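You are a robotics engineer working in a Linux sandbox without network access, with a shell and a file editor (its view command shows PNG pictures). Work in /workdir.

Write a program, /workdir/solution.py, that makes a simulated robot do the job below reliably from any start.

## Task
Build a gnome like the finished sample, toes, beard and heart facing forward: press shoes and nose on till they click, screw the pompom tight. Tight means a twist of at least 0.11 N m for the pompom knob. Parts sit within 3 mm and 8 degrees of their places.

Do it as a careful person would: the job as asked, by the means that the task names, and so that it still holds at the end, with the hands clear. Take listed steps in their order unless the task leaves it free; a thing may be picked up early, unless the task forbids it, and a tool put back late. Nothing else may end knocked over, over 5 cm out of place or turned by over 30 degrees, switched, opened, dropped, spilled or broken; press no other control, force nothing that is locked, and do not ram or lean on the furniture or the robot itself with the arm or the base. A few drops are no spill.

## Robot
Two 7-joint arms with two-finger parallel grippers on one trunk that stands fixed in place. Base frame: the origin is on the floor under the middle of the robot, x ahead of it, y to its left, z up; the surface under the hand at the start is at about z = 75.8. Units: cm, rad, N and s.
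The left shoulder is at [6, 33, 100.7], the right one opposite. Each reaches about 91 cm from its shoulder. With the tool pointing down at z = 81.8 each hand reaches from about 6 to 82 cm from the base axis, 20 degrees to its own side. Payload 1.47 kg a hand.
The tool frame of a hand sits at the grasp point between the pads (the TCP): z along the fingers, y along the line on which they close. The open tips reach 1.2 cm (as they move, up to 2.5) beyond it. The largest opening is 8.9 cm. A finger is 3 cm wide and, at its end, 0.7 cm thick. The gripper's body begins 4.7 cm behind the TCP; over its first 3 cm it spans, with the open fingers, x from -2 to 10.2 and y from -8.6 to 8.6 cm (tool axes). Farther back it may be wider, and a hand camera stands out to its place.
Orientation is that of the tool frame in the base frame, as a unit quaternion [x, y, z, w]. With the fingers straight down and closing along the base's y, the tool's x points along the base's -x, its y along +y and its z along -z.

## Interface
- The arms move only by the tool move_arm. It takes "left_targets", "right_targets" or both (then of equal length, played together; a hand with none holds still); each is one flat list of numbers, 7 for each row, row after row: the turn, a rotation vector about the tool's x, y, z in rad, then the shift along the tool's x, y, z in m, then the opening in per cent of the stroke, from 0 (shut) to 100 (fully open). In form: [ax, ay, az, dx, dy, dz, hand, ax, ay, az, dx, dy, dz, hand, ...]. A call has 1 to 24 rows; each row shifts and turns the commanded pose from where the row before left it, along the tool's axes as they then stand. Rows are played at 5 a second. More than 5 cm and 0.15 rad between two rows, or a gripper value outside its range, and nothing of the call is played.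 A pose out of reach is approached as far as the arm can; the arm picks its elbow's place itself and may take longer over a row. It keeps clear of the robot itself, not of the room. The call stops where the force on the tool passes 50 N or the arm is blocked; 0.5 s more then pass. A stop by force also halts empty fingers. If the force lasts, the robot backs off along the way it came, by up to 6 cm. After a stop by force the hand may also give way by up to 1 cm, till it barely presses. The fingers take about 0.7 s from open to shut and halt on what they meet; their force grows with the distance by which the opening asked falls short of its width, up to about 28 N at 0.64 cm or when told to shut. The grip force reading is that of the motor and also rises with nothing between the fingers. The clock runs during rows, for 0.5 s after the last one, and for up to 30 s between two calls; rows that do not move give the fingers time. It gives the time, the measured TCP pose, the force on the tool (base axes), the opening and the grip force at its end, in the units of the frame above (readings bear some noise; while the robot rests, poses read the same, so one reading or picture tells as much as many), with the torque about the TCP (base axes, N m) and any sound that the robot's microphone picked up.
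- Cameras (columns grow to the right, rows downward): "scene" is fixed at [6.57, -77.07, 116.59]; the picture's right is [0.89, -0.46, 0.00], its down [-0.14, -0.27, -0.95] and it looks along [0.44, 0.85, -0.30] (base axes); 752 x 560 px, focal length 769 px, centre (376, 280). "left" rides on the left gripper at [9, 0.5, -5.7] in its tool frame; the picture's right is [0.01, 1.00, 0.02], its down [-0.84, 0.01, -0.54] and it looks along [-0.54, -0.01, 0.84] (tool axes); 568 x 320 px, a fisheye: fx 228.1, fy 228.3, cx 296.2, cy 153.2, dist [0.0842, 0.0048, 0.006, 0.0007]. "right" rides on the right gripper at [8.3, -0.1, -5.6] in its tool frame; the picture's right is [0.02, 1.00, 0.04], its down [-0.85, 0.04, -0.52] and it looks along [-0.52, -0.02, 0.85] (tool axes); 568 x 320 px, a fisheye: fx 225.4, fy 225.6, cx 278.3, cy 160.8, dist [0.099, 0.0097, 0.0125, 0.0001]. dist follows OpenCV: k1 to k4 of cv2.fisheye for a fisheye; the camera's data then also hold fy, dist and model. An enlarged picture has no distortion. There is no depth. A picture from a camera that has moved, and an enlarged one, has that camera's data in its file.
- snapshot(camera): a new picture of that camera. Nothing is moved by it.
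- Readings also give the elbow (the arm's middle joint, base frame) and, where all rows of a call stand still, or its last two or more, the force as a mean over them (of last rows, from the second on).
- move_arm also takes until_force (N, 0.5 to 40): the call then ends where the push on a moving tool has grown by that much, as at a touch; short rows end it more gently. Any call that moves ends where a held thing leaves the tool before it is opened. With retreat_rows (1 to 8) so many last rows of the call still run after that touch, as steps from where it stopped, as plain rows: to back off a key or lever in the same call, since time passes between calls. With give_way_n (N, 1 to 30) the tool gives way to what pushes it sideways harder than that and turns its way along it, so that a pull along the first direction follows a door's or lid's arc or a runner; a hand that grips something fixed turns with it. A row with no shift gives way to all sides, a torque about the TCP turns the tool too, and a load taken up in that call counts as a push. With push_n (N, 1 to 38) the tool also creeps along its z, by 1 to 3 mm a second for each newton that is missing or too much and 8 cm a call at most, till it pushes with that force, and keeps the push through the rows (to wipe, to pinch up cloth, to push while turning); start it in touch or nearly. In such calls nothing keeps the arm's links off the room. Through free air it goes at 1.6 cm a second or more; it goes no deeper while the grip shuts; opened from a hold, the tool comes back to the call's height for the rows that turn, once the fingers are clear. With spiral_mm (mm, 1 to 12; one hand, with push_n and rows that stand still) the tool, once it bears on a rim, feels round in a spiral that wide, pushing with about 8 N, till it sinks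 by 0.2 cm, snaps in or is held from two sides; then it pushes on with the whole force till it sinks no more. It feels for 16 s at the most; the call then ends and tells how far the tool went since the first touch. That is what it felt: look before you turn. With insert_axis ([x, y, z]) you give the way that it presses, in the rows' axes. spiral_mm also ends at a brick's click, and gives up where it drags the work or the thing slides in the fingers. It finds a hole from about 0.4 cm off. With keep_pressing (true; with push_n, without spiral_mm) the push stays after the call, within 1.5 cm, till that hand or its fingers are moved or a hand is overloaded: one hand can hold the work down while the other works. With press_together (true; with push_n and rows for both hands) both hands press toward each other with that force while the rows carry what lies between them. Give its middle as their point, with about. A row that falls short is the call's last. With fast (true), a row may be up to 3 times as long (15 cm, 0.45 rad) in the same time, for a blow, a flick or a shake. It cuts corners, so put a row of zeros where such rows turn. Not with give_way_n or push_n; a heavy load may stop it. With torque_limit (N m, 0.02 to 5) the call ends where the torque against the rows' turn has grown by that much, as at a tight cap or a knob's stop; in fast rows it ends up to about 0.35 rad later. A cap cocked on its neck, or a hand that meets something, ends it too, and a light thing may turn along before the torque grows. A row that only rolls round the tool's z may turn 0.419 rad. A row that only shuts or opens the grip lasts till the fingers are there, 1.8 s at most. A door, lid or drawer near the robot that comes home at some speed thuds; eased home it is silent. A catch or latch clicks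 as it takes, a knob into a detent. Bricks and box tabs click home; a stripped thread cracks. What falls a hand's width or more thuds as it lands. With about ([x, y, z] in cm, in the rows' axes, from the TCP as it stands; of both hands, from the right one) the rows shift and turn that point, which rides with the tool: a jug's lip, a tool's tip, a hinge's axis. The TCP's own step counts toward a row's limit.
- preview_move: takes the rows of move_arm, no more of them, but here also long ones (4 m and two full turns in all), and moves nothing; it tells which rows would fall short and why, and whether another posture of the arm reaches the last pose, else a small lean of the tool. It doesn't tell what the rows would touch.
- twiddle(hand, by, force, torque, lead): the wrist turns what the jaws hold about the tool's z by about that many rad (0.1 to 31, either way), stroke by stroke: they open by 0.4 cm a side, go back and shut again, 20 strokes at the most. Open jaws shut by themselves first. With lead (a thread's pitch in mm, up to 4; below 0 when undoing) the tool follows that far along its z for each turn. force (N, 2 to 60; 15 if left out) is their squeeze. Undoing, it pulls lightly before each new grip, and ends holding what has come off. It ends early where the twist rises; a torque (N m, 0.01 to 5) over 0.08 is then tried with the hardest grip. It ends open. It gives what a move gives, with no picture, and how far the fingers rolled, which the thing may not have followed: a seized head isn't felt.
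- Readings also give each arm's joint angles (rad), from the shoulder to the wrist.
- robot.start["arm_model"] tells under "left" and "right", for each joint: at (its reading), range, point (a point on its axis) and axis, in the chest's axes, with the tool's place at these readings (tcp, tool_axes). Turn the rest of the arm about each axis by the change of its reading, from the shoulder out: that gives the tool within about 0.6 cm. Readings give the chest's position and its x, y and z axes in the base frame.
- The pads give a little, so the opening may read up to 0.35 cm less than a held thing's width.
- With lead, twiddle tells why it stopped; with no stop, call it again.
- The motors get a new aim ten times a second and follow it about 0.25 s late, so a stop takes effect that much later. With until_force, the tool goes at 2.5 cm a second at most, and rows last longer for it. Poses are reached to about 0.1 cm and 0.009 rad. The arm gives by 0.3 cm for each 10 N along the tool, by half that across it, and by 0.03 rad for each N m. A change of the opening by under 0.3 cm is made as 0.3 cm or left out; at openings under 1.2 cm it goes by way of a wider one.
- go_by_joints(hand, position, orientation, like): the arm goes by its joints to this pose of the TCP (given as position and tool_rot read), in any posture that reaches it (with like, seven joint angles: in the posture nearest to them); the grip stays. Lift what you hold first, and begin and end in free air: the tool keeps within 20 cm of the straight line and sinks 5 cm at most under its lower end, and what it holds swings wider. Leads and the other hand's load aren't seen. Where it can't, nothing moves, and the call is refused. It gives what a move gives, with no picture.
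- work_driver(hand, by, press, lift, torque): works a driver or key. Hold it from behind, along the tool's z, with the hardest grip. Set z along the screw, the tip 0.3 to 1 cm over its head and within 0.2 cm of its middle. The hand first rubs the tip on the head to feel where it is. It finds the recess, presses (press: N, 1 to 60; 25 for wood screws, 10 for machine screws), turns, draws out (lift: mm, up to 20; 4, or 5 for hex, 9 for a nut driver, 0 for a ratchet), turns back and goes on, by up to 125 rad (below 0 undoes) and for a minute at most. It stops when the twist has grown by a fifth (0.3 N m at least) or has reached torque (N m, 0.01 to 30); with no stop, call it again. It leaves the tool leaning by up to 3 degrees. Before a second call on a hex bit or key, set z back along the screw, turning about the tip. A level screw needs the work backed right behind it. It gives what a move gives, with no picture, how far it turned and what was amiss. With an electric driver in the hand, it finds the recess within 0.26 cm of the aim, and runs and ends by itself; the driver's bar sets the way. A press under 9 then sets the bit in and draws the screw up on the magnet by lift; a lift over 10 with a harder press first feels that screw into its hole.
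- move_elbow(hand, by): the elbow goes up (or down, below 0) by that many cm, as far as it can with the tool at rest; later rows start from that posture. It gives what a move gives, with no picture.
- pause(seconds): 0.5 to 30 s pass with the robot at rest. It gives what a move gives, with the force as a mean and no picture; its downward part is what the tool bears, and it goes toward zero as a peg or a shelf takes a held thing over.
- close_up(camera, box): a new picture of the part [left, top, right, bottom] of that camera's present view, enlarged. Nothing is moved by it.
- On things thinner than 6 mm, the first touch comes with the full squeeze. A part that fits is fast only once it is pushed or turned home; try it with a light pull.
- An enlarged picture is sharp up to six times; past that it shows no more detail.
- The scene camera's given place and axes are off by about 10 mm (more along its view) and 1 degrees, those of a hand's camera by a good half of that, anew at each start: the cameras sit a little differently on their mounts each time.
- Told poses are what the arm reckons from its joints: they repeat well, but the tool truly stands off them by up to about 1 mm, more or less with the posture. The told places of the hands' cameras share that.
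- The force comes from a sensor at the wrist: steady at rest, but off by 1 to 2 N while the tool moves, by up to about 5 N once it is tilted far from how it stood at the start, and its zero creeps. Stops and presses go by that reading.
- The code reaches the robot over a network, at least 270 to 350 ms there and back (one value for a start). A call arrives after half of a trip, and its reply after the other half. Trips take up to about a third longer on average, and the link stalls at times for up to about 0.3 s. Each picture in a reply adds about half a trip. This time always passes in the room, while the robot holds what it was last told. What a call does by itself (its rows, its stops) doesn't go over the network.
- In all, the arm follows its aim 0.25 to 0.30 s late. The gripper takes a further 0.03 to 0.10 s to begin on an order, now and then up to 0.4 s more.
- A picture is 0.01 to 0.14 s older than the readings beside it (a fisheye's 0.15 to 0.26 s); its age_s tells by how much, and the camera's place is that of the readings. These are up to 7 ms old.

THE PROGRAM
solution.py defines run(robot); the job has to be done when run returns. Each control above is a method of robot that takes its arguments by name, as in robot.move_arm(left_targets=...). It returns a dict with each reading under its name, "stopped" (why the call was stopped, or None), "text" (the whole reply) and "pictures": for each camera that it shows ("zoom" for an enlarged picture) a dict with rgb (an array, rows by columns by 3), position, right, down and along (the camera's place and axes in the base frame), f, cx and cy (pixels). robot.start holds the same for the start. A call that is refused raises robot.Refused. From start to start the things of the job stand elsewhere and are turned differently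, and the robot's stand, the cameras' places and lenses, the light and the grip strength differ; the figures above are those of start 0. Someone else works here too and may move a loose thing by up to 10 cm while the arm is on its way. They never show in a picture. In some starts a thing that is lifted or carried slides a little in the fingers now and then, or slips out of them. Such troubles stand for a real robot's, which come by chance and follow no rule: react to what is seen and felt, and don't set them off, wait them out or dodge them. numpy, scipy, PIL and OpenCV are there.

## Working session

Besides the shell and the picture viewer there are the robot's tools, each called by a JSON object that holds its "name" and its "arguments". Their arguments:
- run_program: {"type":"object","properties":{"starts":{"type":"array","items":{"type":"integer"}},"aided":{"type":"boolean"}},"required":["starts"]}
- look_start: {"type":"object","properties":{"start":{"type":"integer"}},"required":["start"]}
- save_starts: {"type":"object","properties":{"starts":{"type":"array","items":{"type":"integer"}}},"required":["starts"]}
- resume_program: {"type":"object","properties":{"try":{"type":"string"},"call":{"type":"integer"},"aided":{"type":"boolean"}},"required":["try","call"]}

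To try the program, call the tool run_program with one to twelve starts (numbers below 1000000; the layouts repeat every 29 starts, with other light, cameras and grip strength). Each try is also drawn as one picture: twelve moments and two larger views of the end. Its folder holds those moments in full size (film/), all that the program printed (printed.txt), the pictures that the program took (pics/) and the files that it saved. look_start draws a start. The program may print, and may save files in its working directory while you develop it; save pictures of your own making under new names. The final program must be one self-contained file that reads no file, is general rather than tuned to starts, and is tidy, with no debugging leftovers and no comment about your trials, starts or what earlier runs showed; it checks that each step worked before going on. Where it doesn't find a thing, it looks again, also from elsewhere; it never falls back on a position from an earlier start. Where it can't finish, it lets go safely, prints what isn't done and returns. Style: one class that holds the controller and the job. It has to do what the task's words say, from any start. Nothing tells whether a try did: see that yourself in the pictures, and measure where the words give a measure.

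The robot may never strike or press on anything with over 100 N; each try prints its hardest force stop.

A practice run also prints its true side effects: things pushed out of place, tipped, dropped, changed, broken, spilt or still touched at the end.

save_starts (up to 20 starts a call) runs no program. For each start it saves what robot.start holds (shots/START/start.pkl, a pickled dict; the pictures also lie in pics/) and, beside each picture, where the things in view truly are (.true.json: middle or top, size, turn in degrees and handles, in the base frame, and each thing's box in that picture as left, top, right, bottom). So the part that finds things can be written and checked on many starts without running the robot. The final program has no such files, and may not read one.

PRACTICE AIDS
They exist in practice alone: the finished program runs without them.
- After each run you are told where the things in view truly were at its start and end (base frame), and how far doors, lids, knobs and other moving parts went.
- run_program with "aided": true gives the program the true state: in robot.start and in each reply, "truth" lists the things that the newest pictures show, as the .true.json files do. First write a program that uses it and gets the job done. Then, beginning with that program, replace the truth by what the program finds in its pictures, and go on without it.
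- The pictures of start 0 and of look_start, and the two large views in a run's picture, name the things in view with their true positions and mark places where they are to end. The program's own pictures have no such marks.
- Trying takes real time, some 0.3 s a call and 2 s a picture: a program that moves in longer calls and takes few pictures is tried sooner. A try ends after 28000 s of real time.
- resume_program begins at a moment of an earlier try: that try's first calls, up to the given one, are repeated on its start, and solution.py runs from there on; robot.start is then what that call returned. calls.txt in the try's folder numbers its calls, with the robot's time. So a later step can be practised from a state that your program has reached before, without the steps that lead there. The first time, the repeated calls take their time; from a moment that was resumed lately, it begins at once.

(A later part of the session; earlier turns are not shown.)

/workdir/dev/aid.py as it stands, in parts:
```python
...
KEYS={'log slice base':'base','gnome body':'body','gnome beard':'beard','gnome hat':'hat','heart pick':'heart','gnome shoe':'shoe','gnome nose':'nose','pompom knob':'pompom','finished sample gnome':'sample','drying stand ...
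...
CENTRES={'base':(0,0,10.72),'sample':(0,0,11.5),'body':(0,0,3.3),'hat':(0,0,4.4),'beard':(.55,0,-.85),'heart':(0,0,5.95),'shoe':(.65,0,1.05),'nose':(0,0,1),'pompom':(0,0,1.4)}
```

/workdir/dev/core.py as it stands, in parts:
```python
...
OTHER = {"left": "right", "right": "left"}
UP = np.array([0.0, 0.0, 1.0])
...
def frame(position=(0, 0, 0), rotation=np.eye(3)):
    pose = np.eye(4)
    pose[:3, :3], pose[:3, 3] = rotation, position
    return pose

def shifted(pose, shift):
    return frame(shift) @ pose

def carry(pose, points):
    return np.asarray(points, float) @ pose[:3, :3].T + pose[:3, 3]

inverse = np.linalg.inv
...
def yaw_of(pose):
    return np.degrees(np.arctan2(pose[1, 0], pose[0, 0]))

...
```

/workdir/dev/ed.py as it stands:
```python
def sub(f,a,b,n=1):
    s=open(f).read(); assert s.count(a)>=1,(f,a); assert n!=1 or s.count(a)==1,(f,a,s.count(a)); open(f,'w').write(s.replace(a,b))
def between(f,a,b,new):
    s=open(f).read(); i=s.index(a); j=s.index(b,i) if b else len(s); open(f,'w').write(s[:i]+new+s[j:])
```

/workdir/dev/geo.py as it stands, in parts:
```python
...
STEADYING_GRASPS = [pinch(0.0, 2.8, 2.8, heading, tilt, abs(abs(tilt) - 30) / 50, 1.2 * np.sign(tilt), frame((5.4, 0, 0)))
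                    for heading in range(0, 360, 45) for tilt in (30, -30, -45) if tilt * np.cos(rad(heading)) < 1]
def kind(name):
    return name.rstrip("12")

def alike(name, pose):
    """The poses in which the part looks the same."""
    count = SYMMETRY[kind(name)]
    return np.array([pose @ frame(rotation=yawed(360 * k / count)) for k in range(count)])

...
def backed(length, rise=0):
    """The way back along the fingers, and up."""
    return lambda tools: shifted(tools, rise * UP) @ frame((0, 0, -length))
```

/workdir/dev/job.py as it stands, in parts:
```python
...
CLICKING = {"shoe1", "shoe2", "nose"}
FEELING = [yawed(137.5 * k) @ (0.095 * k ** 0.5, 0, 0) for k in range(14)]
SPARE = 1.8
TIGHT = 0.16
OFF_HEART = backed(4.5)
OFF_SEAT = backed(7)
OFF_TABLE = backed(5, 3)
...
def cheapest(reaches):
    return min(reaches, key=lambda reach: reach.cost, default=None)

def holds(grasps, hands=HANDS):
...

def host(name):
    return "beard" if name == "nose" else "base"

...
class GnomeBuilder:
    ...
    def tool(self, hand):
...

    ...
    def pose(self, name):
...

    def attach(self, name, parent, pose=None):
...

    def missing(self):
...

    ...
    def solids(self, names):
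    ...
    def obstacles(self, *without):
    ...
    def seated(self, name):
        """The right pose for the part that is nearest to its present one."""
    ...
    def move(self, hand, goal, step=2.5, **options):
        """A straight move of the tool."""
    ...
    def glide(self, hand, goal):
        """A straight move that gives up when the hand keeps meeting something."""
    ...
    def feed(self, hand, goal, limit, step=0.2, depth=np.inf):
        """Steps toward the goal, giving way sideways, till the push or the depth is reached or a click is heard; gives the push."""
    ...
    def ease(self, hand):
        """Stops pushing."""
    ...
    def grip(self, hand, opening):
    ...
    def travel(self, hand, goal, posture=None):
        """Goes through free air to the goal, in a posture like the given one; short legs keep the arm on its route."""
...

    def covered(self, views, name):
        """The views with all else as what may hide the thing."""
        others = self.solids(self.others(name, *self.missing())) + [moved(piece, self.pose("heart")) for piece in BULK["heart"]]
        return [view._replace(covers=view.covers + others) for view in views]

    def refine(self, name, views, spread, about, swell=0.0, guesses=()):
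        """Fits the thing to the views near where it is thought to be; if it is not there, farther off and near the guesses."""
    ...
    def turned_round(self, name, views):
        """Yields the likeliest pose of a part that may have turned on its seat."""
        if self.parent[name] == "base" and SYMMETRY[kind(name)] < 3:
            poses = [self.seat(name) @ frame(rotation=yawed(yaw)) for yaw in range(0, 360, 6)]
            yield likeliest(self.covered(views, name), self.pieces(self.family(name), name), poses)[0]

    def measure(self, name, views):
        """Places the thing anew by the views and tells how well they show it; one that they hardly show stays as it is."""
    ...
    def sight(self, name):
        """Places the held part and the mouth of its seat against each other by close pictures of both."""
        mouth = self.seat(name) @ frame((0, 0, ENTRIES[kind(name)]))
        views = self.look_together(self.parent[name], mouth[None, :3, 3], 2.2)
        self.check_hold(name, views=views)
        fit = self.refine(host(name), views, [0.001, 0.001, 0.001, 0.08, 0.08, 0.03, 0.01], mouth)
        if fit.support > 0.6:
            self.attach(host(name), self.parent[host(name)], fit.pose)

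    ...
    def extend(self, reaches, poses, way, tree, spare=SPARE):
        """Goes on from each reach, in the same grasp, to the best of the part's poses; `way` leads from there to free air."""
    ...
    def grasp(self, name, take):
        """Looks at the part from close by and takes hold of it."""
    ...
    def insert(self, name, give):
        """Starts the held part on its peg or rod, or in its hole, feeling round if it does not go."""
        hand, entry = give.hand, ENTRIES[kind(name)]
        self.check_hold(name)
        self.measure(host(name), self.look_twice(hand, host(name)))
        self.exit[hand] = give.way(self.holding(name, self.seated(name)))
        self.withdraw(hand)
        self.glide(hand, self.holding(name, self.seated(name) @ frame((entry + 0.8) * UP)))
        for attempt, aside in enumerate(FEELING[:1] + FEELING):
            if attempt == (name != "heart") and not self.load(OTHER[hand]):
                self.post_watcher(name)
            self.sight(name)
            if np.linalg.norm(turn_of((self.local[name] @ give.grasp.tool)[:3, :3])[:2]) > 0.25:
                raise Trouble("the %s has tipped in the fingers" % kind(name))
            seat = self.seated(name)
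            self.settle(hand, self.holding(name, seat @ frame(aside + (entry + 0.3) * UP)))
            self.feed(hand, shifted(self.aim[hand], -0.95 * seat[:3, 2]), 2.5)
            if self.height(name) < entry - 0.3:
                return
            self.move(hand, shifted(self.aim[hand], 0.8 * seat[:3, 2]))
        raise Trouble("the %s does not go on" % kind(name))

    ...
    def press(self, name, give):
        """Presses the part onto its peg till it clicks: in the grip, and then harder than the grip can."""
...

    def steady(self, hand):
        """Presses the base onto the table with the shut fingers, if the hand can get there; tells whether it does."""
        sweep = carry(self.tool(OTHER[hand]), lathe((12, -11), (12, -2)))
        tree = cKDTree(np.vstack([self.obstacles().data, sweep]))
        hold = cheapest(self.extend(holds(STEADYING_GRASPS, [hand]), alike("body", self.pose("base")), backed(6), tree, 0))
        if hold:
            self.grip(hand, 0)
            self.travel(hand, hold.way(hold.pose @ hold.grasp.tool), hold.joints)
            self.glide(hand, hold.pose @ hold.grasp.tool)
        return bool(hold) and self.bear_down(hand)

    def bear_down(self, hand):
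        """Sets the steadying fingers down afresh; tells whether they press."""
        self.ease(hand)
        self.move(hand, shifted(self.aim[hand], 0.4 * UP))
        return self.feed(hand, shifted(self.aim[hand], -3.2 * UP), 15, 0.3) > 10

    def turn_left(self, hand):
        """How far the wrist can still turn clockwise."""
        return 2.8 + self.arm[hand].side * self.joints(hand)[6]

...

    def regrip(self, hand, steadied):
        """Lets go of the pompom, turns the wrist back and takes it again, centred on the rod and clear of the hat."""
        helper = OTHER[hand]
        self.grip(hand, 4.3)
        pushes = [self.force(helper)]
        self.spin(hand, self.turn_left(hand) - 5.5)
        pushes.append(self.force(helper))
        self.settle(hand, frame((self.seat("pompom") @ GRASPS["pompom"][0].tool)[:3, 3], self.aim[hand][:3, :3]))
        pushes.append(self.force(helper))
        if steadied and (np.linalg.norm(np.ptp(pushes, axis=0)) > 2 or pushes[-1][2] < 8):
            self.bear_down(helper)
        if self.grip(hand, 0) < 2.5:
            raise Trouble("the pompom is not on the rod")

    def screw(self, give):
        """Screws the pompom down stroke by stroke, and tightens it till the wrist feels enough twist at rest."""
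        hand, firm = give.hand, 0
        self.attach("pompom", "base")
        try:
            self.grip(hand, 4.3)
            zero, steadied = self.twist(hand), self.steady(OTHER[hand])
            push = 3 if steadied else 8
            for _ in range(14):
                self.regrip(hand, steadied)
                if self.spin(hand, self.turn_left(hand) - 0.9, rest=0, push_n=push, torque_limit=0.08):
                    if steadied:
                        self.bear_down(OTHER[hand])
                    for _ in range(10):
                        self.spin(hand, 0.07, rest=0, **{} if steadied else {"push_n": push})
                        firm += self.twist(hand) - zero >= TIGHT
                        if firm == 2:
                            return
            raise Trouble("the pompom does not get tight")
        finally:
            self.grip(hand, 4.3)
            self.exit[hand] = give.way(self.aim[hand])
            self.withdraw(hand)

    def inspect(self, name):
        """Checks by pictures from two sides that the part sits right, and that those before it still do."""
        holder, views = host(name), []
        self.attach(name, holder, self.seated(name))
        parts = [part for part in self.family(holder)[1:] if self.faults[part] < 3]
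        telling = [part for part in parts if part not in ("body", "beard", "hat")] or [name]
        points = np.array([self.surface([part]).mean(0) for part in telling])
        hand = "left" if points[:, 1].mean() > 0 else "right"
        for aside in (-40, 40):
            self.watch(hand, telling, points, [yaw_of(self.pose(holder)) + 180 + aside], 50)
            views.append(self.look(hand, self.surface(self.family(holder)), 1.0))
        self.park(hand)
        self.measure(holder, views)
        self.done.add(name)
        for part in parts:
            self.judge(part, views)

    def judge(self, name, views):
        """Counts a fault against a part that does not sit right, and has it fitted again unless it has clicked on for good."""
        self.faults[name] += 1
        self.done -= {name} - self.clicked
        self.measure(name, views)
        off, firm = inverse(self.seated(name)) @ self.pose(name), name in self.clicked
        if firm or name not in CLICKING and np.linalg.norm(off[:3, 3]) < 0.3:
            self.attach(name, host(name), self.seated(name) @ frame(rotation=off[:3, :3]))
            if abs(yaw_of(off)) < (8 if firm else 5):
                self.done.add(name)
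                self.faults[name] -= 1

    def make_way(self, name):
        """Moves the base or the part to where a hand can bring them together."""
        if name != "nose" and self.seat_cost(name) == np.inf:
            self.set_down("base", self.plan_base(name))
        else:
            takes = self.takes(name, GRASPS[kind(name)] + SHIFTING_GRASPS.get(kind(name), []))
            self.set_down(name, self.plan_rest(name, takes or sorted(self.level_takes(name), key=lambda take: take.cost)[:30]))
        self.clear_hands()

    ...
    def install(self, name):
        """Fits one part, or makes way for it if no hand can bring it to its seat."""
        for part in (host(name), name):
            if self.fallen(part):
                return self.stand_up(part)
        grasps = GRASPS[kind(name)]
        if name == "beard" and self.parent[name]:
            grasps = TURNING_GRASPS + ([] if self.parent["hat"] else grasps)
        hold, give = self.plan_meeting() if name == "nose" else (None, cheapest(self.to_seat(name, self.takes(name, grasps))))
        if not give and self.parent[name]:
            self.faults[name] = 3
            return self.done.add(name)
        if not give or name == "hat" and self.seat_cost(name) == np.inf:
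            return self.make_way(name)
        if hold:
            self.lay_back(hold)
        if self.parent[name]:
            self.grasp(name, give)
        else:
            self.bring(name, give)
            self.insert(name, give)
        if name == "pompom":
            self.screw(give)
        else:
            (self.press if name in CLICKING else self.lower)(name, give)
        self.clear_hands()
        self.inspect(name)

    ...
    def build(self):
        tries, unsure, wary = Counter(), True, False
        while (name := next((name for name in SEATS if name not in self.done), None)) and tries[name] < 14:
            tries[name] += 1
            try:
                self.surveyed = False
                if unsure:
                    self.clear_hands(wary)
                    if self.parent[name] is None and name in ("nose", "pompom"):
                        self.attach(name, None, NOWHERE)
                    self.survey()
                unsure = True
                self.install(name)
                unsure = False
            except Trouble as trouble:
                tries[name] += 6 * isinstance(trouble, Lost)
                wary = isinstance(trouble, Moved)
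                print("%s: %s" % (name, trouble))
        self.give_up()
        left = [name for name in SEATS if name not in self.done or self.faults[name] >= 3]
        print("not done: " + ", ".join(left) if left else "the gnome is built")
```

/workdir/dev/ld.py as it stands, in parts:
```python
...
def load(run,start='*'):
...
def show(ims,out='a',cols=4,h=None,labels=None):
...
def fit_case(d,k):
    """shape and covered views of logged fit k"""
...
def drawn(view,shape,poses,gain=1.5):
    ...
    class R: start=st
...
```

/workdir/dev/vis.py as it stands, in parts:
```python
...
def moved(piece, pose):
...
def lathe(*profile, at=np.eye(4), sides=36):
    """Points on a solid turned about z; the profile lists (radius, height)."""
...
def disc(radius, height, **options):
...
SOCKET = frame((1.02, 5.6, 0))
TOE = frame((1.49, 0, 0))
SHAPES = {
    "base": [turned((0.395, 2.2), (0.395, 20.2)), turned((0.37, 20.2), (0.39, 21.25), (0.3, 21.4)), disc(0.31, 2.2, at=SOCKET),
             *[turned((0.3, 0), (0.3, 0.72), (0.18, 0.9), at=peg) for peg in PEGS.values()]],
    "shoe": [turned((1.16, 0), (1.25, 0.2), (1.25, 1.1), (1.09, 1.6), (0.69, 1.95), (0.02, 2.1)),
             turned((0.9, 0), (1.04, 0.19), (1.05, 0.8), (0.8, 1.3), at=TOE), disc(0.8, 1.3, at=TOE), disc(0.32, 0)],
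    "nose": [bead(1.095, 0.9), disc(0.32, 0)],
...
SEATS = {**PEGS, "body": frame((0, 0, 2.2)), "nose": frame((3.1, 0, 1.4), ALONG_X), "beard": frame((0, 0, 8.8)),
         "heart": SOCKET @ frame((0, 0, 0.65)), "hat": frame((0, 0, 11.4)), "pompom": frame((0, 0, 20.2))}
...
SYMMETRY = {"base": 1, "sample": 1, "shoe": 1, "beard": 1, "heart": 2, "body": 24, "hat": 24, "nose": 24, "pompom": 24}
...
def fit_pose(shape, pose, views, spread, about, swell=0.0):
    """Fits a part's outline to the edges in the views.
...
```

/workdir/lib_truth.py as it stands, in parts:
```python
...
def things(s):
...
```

View /workdir/pics/a.png

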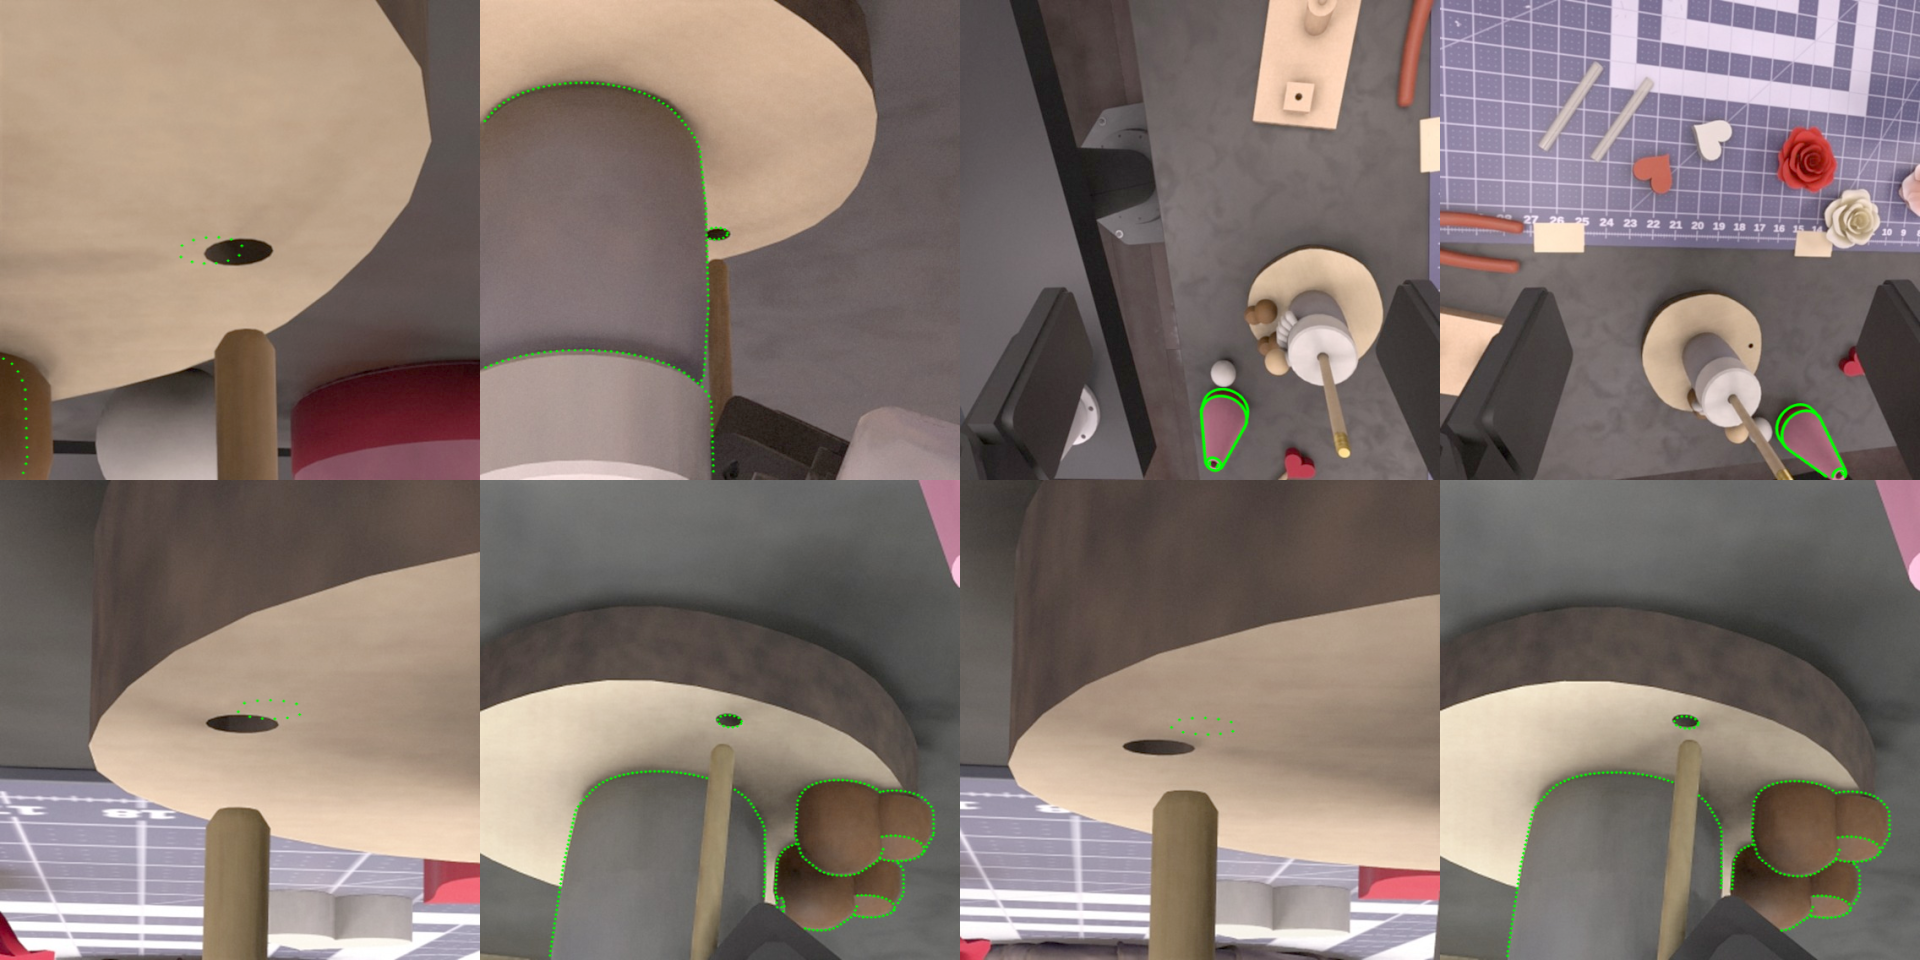

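```bash
cd /workdir/dev; cat > t_hole.py <<'E'
exec(open('ld.py').read())
HOLE=SHAPES['base'][2]; ims=[]; lab=[]
for run,ss in ((38,(382,383,384,385,387,388,389,390,391,393)),(34,(345,348,352,357))):
  for s in ss:
    d=load(run,s); F=d['fits']
    ks=[k for k,f in enumerate(F) if f['name']=='base' and f['spread'][3]==0.08 and F[k-1]['name']=='heart']
    o=''
    for j,k in enumerate(ks):
        if j and ks[j-1]==k-2 and j!=len(ks)-1 and not (s in(382,) and j<15): continue
        f,shape,views=fit_case(d,k)
        if not j or ks[j-1]!=k-2: pose=f['before']
        V=[v._replace(covers=v.covers+[moved(p,pose) for p in shape]) for v in views]
        fit=fit_pose([HOLE],pose,V,[.001]*3+[.15,.15,.05,.01],f['about'])
        tip=F[k-1]['fit'][0][:3,3]
        o+=' |%d sup %.2f len %.1f new-old %s'%(k,fit.support,fit.length,((fit.pose-f['fit'][0])@SOCKET)[:3,3].round(2))
        if not j: ims+=[drawn(v,[HOLE],[fit.pose]) for v in V]; lab+=[s]*len(V)
    print(s,len(ks),o[:420])
show(ims[:24],cols=8,h=240,labels=lab)
E
OMP_NUM_THREADS=1 python t_hole.py
```

```text
382 18  |88 sup 1.00 len 2.4 new-old [ 0.08 -0.26  0.13] |90 sup 1.00 len 2.4 new-old [ 0.09 -0.29  0.15] |92 sup 1.00 len 2.4 new-old [ 0.1  -0.32  0.17] |94 sup 1.00 len 2.4 new-old [ 0.1  -0.37  0.19] |96 sup 1.00 len 2.4 new-old [ 0.12 -0.41  0.2 ] |98 sup 1.00 len 2.4 new-old [ 0.11 -0.42  0.21] |100 sup 1.00 len 2.4 new-old [ 0.14 -0.47  0.24] |102 sup 1.00 len 2.4 new-old [ 0.14 -0.48  0.24] |104 sup 0.97 len 2.3 new
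383 31  |98 sup 0.56 len 2.7 new-old [-0.15 -0.31 -0.06] |139 sup 0.83 len 2.9 new-old [-0.1  -0.16 -0.03] |180 sup 0.97 len 2.7 new-old [-0.02 -0.06  0.02]
384 1  |75 sup 0.97 len 2.5 new-old [-0.01 -0.02 -0.  ]
385 1  |80 sup 0.97 len 2.4 new-old [0.02 0.   0.01]
387 1  |91 sup 1.00 len 3.0 new-old [-0.06  0.    0.  ]
388 1  |81 sup 1.00 len 3.0 new-old [ 0.01 -0.05  0.01]
389 5  |97 sup 0.95 len 3.0 new-old [-0.1  -0.04  0.03] |105 sup 1.00 len 2.7 new-old [-0.11 -0.03  0.02]
390 1  |100 sup 0.97 len 2.9 new-old [ 0.    0.01 -0.  ]
391 1  |86 sup 1.00 len 2.9 new-old [ 0.1   0.04 -0.02]
393 1  |80 sup 1.00 len 2.9 new-old [0.07 0.05 0.03]
345 1  |95 sup 1.00 len 3.1 new-old [-0.01 -0.03 -0.01]
348 1  |89 sup 1.00 len 2.3 new-old [ 0.01  0.05 -0.02]
352 1  |77 sup 1.00 len 2.9 new-old [0.04 0.04 0.01]
357 4  |75 sup 0.86 len 2.9 new-old [0.02 0.02 0.  ] |81 sup 0.89 len 2.9 new-old [0.01 0.05 0.  ]
```

View /workdir/pics/a.png

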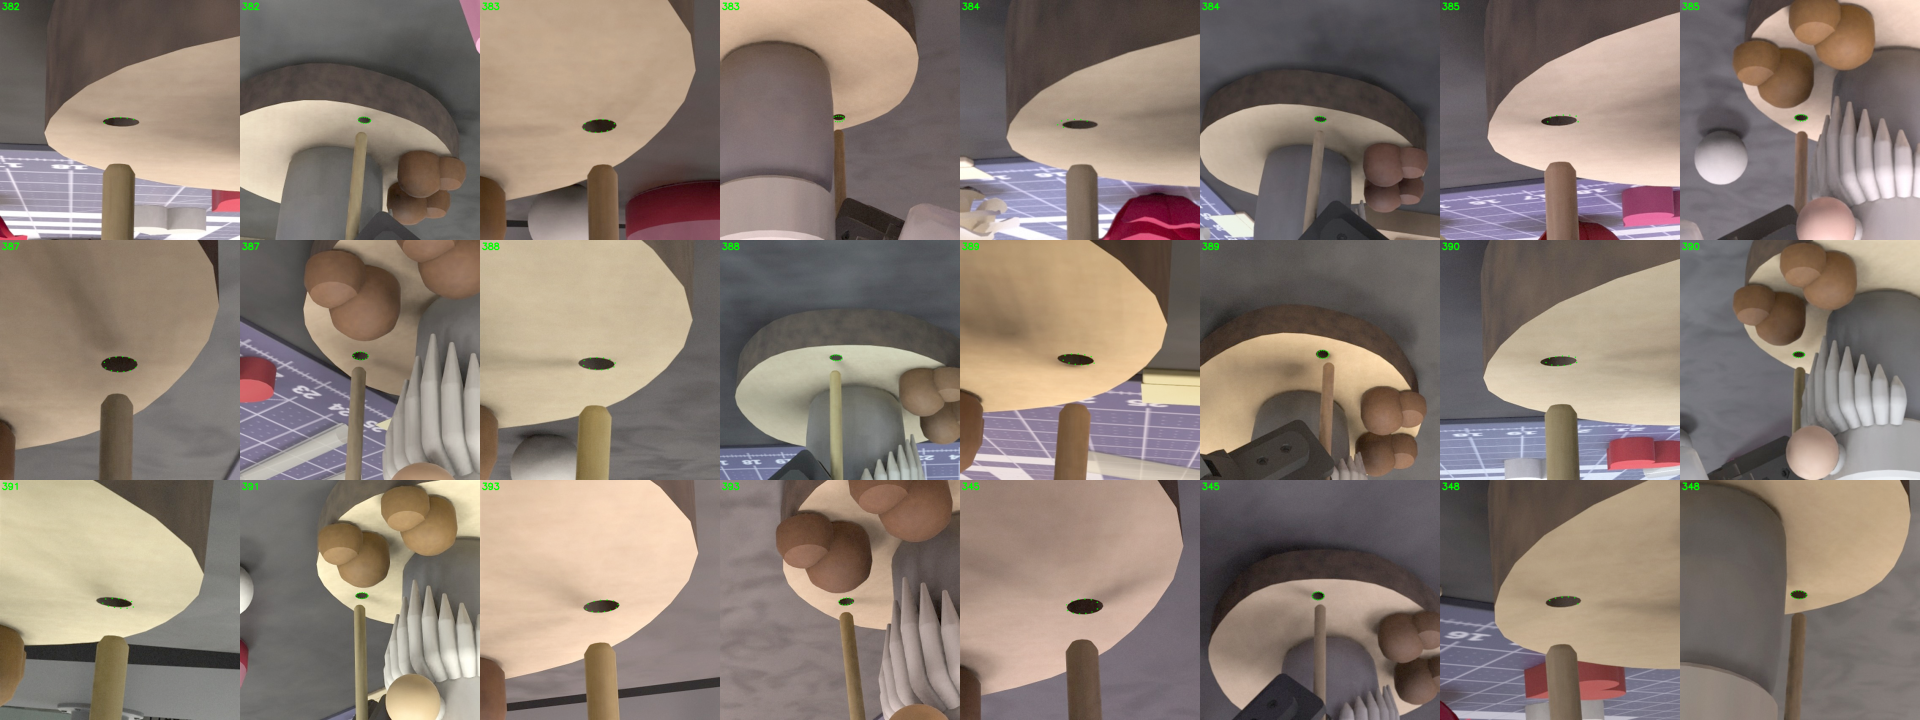

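```bash
cd /workdir/dev; cat > t_pom.py <<'E'
exec(open('ld.py').read())
ims=[]
for run,ss in ((38,(382,383,384,385,387,388,389,390,391,393)),(34,(345,348,351,352,357))):
  for s in ss:
    d=load(run,s); F=d['fits']
    ks=[k for k,f in enumerate(F) if f['name']=='base' and f['spread'][3]==0.08 and F[k-1]['name']=='pompom']
    p=d['pics'][F[ks[0]]['idx'][0]]; h=p['hand']; T=p['tool'][h]; R=T[:3,:3]
    seat=(F[ks[0]]['fit'][0]@SEATS['pompom'])[:3,3]; loc=carry(inverse(T),F[ks[0]-1]['fit'][0][:3,3])
    aside=(FEELING[:1]+FEELING)[len(ks)-1]
    tr={KEYS.get(t['name']):np.array(t['centre']) for t in p['truth'] if 'size' in t}
    eb=carry(F[ks[0]]['fit'][0],CENTRES['base'])-tr['base']; ep=carry(F[ks[0]-1]['fit'][0],CENTRES['pompom'])-tr['pompom']
    last=[t for q in d['pics'] for t in q['truth'] or [] if t['name']=='pompom knob'][-1]['centre']; lb=[t for q in d['pics'] for t in q['truth'] or [] if t['name']=='log slice base'][-1]['centre']
    print(s,h[0],len(ks),'aside',aside@R,'loc',loc,'sight d',(F[ks[0]]['fit'][0]-F[ks[0]]['before'])[:3,3]@R,'pom err',ep@R,'hat-seat',(tr['hat']-seat)[:2]@R[:2,:2], 'zerr %.2f'%eb[2])
    if s in(382,389,352,384):
        f,shape,views=fit_case(d,ks[0]); v=views[0]; f2,sh2,v2=fit_case(d,ks[0]-1)
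        ims+=[drawn(v2[-1]._replace(rgb=drawn(v,shape,[f['fit'][0]])),sh2,[f2['fit'][0]],1)]
show(ims,cols=4,h=480)
E
OMP_NUM_THREADS=1 python t_pom.py
```

```text
382 r 7 aside [ 0.08  0.2  -0.  ] loc [-0.03 -0.01  2.84] sight d [ 0.   -0.01  0.  ] pom err [-0.06 -0.15 -0.12] hat-seat [0.02 0.19] zerr 0.07
383 l 4 aside [ 0.12  0.05 -0.  ] loc [-0.03 -0.09  2.92] sight d [0.1  0.03 0.01] pom err [-0.09 -0.05  0.11] hat-seat [-0.06 -0.06] zerr 0.07
384 r 1 aside [0. 0. 0.] loc [0.   0.01 2.82] sight d [-0.01 -0.01  0.  ] pom err [-0.1  -0.   -0.01] hat-seat [ 0.05 -0.03] zerr 0.12
385 r 2 aside [0. 0. 0.] loc [ 0.03 -0.02  2.95] sight d [0.08 0.01 0.  ] pom err [ 0.    0.08 -0.01] hat-seat [-0.09 -0.04] zerr 0.00
387 l 5 aside [ 0.06 -0.15 -0.  ] loc [ 0.01 -0.02  2.85] sight d [ 0.1  -0.06  0.01] pom err [ 0.09 -0.09  0.02] hat-seat [-0.29  0.08] zerr 0.27
388 r 1 aside [0. 0. 0.] loc [-0.   -0.    2.88] sight d [ 0.01  0.02 -0.  ] pom err [ 0.02 -0.07 -0.07] hat-seat [-0.07  0.04] zerr 0.10
389 l 4 aside [ 0.09  0.1  -0.  ] loc [ 0.02 -0.    2.85] sight d [ 0.07 -0.01  0.01] pom err [ 0.15 -0.07  0.05] hat-seat [-0.19  0.07] zerr -0.03
390 r 1 aside [0. 0. 0.] loc [ 0.09 -0.03  2.96] sight d [ 0.08 -0.02  0.01] pom err [ 0.06 -0.01 -0.09] hat-seat [-0.08 -0.02] zerr 0.11
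391 l 1 aside [0. 0. 0.] loc [-0.05 -0.02  2.83] sight d [0.05 0.03 0.01] pom err [ 0.01 -0.12  0.01] hat-seat [-0.04  0.04] zerr -0.07
393 r 1 aside [0. 0. 0.] loc [ 0.05 -0.03  2.83] sight d [ 0.06 -0.03  0.  ] pom err [ 0.   -0.09  0.06] hat-seat [0.01 0.05] zerr -0.03
345 l 2 aside [0. 0. 0.] loc [ 0.01 -0.    2.92] sight d [0.1  0.04 0.01] pom err [-0.04 -0.    0.02] hat-seat [-0.19 -0.  ] zerr 0.08
348 r 1 aside [0. 0. 0.] loc [ 0.02 -0.05  2.82] sight d [ 0.08 -0.    0.01] pom err [0.04 0.03 0.02] hat-seat [-0.06  0.04] zerr 0.03
351 r 1 aside [0. 0. 0.] loc [-0.03 -0.06  2.82] sight d [ 0.06 -0.04  0.01] pom err [ 0.01 -0.14 -0.05] hat-seat [-0.07  0.14] zerr 0.04
352 r 7 aside [0.16 0.14 0.  ] loc [ 0.05 -0.04  2.78] sight d [0.09 0.02 0.01] pom err [ 0.03  0.01 -0.06] hat-seat [-0.16  0.04] zerr 0.14
357 r 1 aside [0. 0. 0.] loc [0.07 0.02 2.84] sight d [ 0.05 -0.01  0.01] pom err [-0.02 -0.07 -0.02] hat-seat [-0.01  0.07] zerr 0.01
```

View /workdir/pics/a.png

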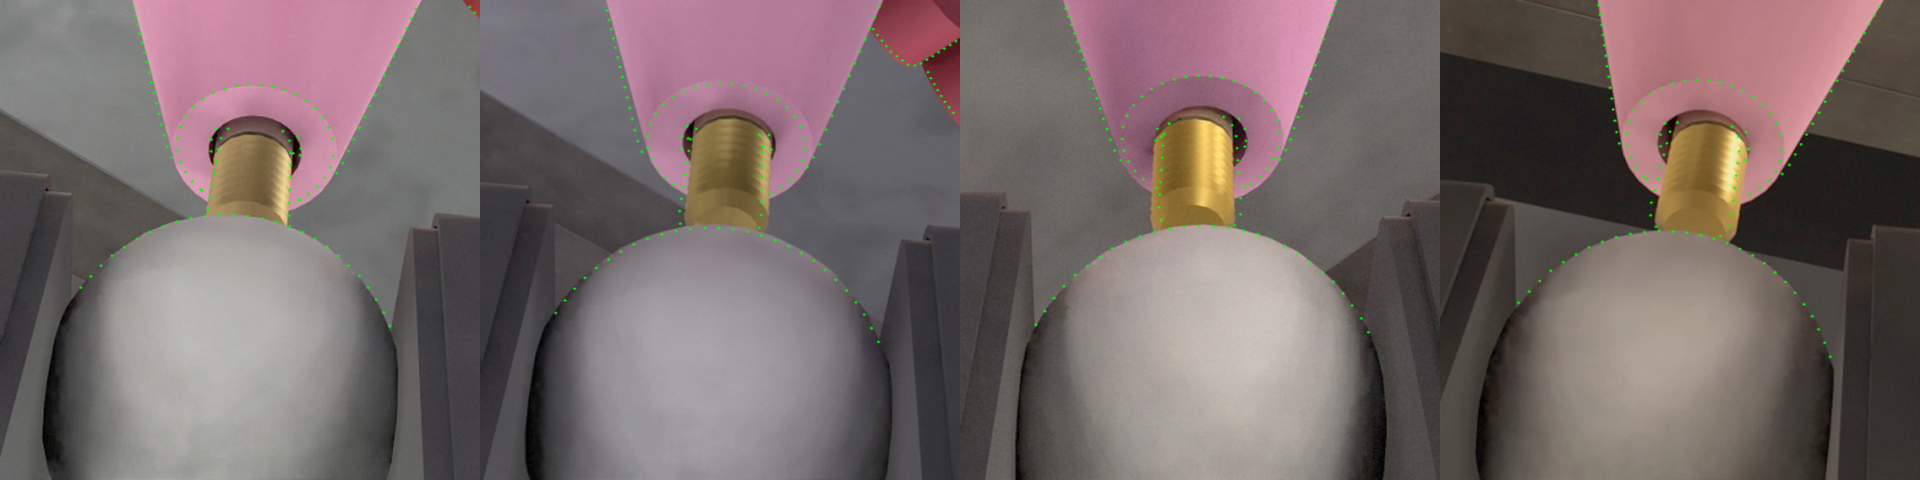

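```bash
cd /workdir/dev; cp job.py old/job_r38.py; cat > e14.py <<'E'
from ed import *
f='job.py'
sub('vis.py','TOE = frame((1.49, 0, 0))','HOLE = disc(0.31, 2.2, at=SOCKET)\nTOE = frame((1.49, 0, 0))')
sub('vis.py','(0.3, 21.4)), disc(0.31, 2.2, at=SOCKET),','(0.3, 21.4)), HOLE,')
sub(f,'''    def covered(self, views, name):
        """The views with all else as what may hide the thing."""
        others = self.solids(self.others(name, *self.missing()))''','''    def covered(self, views, *names):
        """The views with all else as what may hide these things."""
        others = self.solids(self.others(*names, *self.missing()))''')
sub(f,'''        fit = self.refine(host(name), views, [0.001, 0.001, 0.001, 0.08, 0.08, 0.03, 0.01], mouth)
        if fit.support > 0.6:
''','''        if name == "heart":
            fit = fit_pose([HOLE], self.pose("base"), self.covered(views), [0.001] * 3 + [0.15, 0.15, 0.05, 0.01], mouth)
        else:
            fit = self.refine(host(name), views, [0.001] * 3 + [0.08, 0.08, 0.03, 0.01], mouth)
        if fit.support > 0.55:
''')
sub(f,'''attempt == (name != "heart") and not self.load(OTHER[hand]):''','''attempt == (name != "heart") and name not in ("nose", "pompom"):''')
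between(f,'    def steady(self, hand):','    def turn_left(self, hand):','''    def steady(self, hand):
        """Presses the base onto the table with the shut fingers; gives their hold, or None if they cannot."""
        sweep = carry(self.tool(OTHER[hand]), lathe((12, -11), (12, -2)))
        tree = cKDTree(np.vstack([self.obstacles().data, sweep]))
        hold = cheapest(self.extend(holds(STEADYING_GRASPS, [hand]), alike("body", self.pose("base")), backed(6), tree, 0))
        if hold:
            self.grip(hand, 0)
            self.travel(hand, hold.way(hold.pose @ hold.grasp.tool), hold.joints)
        return hold if hold and self.bear_down(hold) else None

    def bear_down(self, hold):
        """Sets the steadying fingers down afresh on their spot; tells whether they press."""
        hand, spot = hold.hand, hold.pose @ hold.grasp.tool
        self.ease(hand)
        self.move(hand, shifted(self.aim[hand], 0.4 * UP))
        self.glide(hand, shifted(spot, 0.3 * UP))
        return self.feed(hand, shifted(spot, -2.8 * UP), 15, 0.3) > 10

''')
sub(f,'''    def regrip(self, hand, steadied):''','''    def regrip(self, hand, hold):''')
sub(f,'''        if steadied and (np.linalg.norm(np.ptp(pushes, axis=0)) > 2 or pushes[-1][2] < 8):
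            self.bear_down(helper)''','''        if hold and (np.linalg.norm(np.ptp(pushes, axis=0)) > 2 or pushes[-1][2] < 8):
            self.bear_down(hold)''')
sub(f,'zero, steadied = self.twist','zero, hold = self.twist')
sub(f,'push = 3 if steadied else 8','push = 3 if hold else 8')
sub(f,'''                    if steadied:
                        self.bear_down(OTHER[hand])''','''                    if hold:
                        self.bear_down(hold)''')
sub(f,'**{} if steadied else','**{} if hold else')
sub(f,'''        """Yields the likeliest pose of a part that may have turned on its seat."""
        if self.parent[name] == "base" and SYMMETRY[kind(name)] < 3:
            poses = [self.seat(name) @''','''        """Yields the likeliest pose of the base, or of a part on it, that may have turned where it is."""
        if "base" in (name, self.parent[name]) and SYMMETRY[kind(name)] < 3:
            poses = [self.pose("base") @ SEATS.get(name, np.eye(4)) @''')
sub(f,'TIGHT = 0.16\n','TIGHT = 0.16\nREFITS = 5\n')
sub(f,'if self.faults[part] < 3]','if self.faults[part] < REFITS]')
sub(f,'self.faults[name] = 3\n','self.faults[name] = REFITS\n')
sub(f,'self.faults[name] >= 3]','self.faults[name] >= REFITS]')
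between(f,'    def judge(self, name, views):','    def make_way(self, name):','''    def judge(self, name, views):
        """Has a part that does not sit right fitted again, unless it is clicked on or clamped for good."""
        finished = "pompom" in self.done
        firm = name in self.clicked or name == "beard" and finished
        self.faults[name] += 1
        if not firm:
            self.done.discard(name)
        self.measure(name, views)
        off = inverse(self.seated(name)) @ self.pose(name)
        if firm or name not in CLICKING and np.linalg.norm(off[:3, 3]) < 0.3:
            self.attach(name, host(name), self.seated(name) @ frame(rotation=off[:3, :3]))
            if abs(yaw_of(off)) < (8 if firm else 4 + finished + self.faults[name] / 2):
                self.done.add(name)
                self.faults[name] -= 1
            elif firm and finished:
                self.faults[name] = REFITS

''')
E
cat ed.py; python e14.py; sed -n '/def steady/,/def turn_left/p' job.py | tail -5; grep -n steadied job.py; (REDO=1 OMP_NUM_THREADS=1 python -u mock.py 8 > m0.txt 2>&1 &); OMP_NUM_THREADS=1 python -u mock.py 12; sleep 15; cat m0.txt
```

```text
def sub(f,a,b,n=1):
    s=open(f).read(); assert s.count(a)>=1,(f,a); assert n!=1 or s.count(a)==1,(f,a,s.count(a)); open(f,'w').write(s.replace(a,b))
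def between(f,a,b,new):
    s=open(f).read(); i=s.index(a); j=s.index(b,i) if b else len(s); open(f,'w').write(s[:i]+new+s[j:])
        self.move(hand, shifted(self.aim[hand], 0.4 * UP))
        self.glide(hand, shifted(spot, 0.3 * UP))
        return self.feed(hand, shifted(spot, -2.8 * UP), 15, 0.3) > 10

    def turn_left(self, hand):
963:                self.regrip(hand, steadied)
Traceback (most recent call last):
  File "/workdir/dev/mock.py", line 69, in <module>
    c.build()
    ~~~~~~~^^
  File "/workdir/solution.py", line 1775, in build
    def column(xy,z0,z1,r):
                    ^^^^^^^
  File "/workdir/solution.py", line 1723, in install
    held = holds([Grasp(inverse(self.local[name]), round(self.width(hand), 1), 0)], [hand])
        ^^^^^^^^^^^^^^^^^^^^^^^
  File "/workdir/dev/mock.py", line 58, in insert
    super().insert(n,g)
    ~~~~~~~~~~~~~~^^^^^
  File "/workdir/solution.py", line 1519, in insert
    self.feed(hand, shifted(self.aim[hand], -0.95 * seat[:3, 2]), 2.5)
    ^^^^^^^^^^^^^^^^
  File "/workdir/solution.py", line 1130, in sight
  File "/workdir/solution.py", line 1066, in covered
    def refine(self, name, views, spread, about, swell=0.0, guesses=()):
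                                     ^^^^^^^^^^^^^^^^^^^^
TypeError: can only concatenate tuple (not "list") to tupleTraceback (most recent call last):
  File "/workdir/dev/mock.py", line 69, in <module>
    c.build()
    ~~~~~~~^^
  File "/workdir/solution.py", line 1775, in build
    def column(xy,z0,z1,r):
                    ^^^^^^^
  File "/workdir/solution.py", line 1723, in install
    held = holds([Grasp(inverse(self.local[name]), round(self.width(hand), 1), 0)], [hand])
        ^^^^^^^^^^^^^^^^^^^^^^^
  File "/workdir/dev/mock.py", line 58, in insert
    super().insert(n,g)
    ~~~~~~~~~~~~~~^^^^^
  File "/workdir/solution.py", line 1519, in insert
    self.feed(hand, shifted(self.aim[hand], -0.95 * seat[:3, 2]), 2.5)
    ^^^^^^^^^^^^^^^^
  File "/workdir/solution.py", line 1130, in sight
  File "/workdir/solution.py", line 1066, in covered
    def refine(self, name, views, spread, about, swell=0.0, guesses=()):
                                     ^^^^^^^^^^^^^^^^^^^^
TypeError: can only concatenate tuple (not "list") to tuple
```

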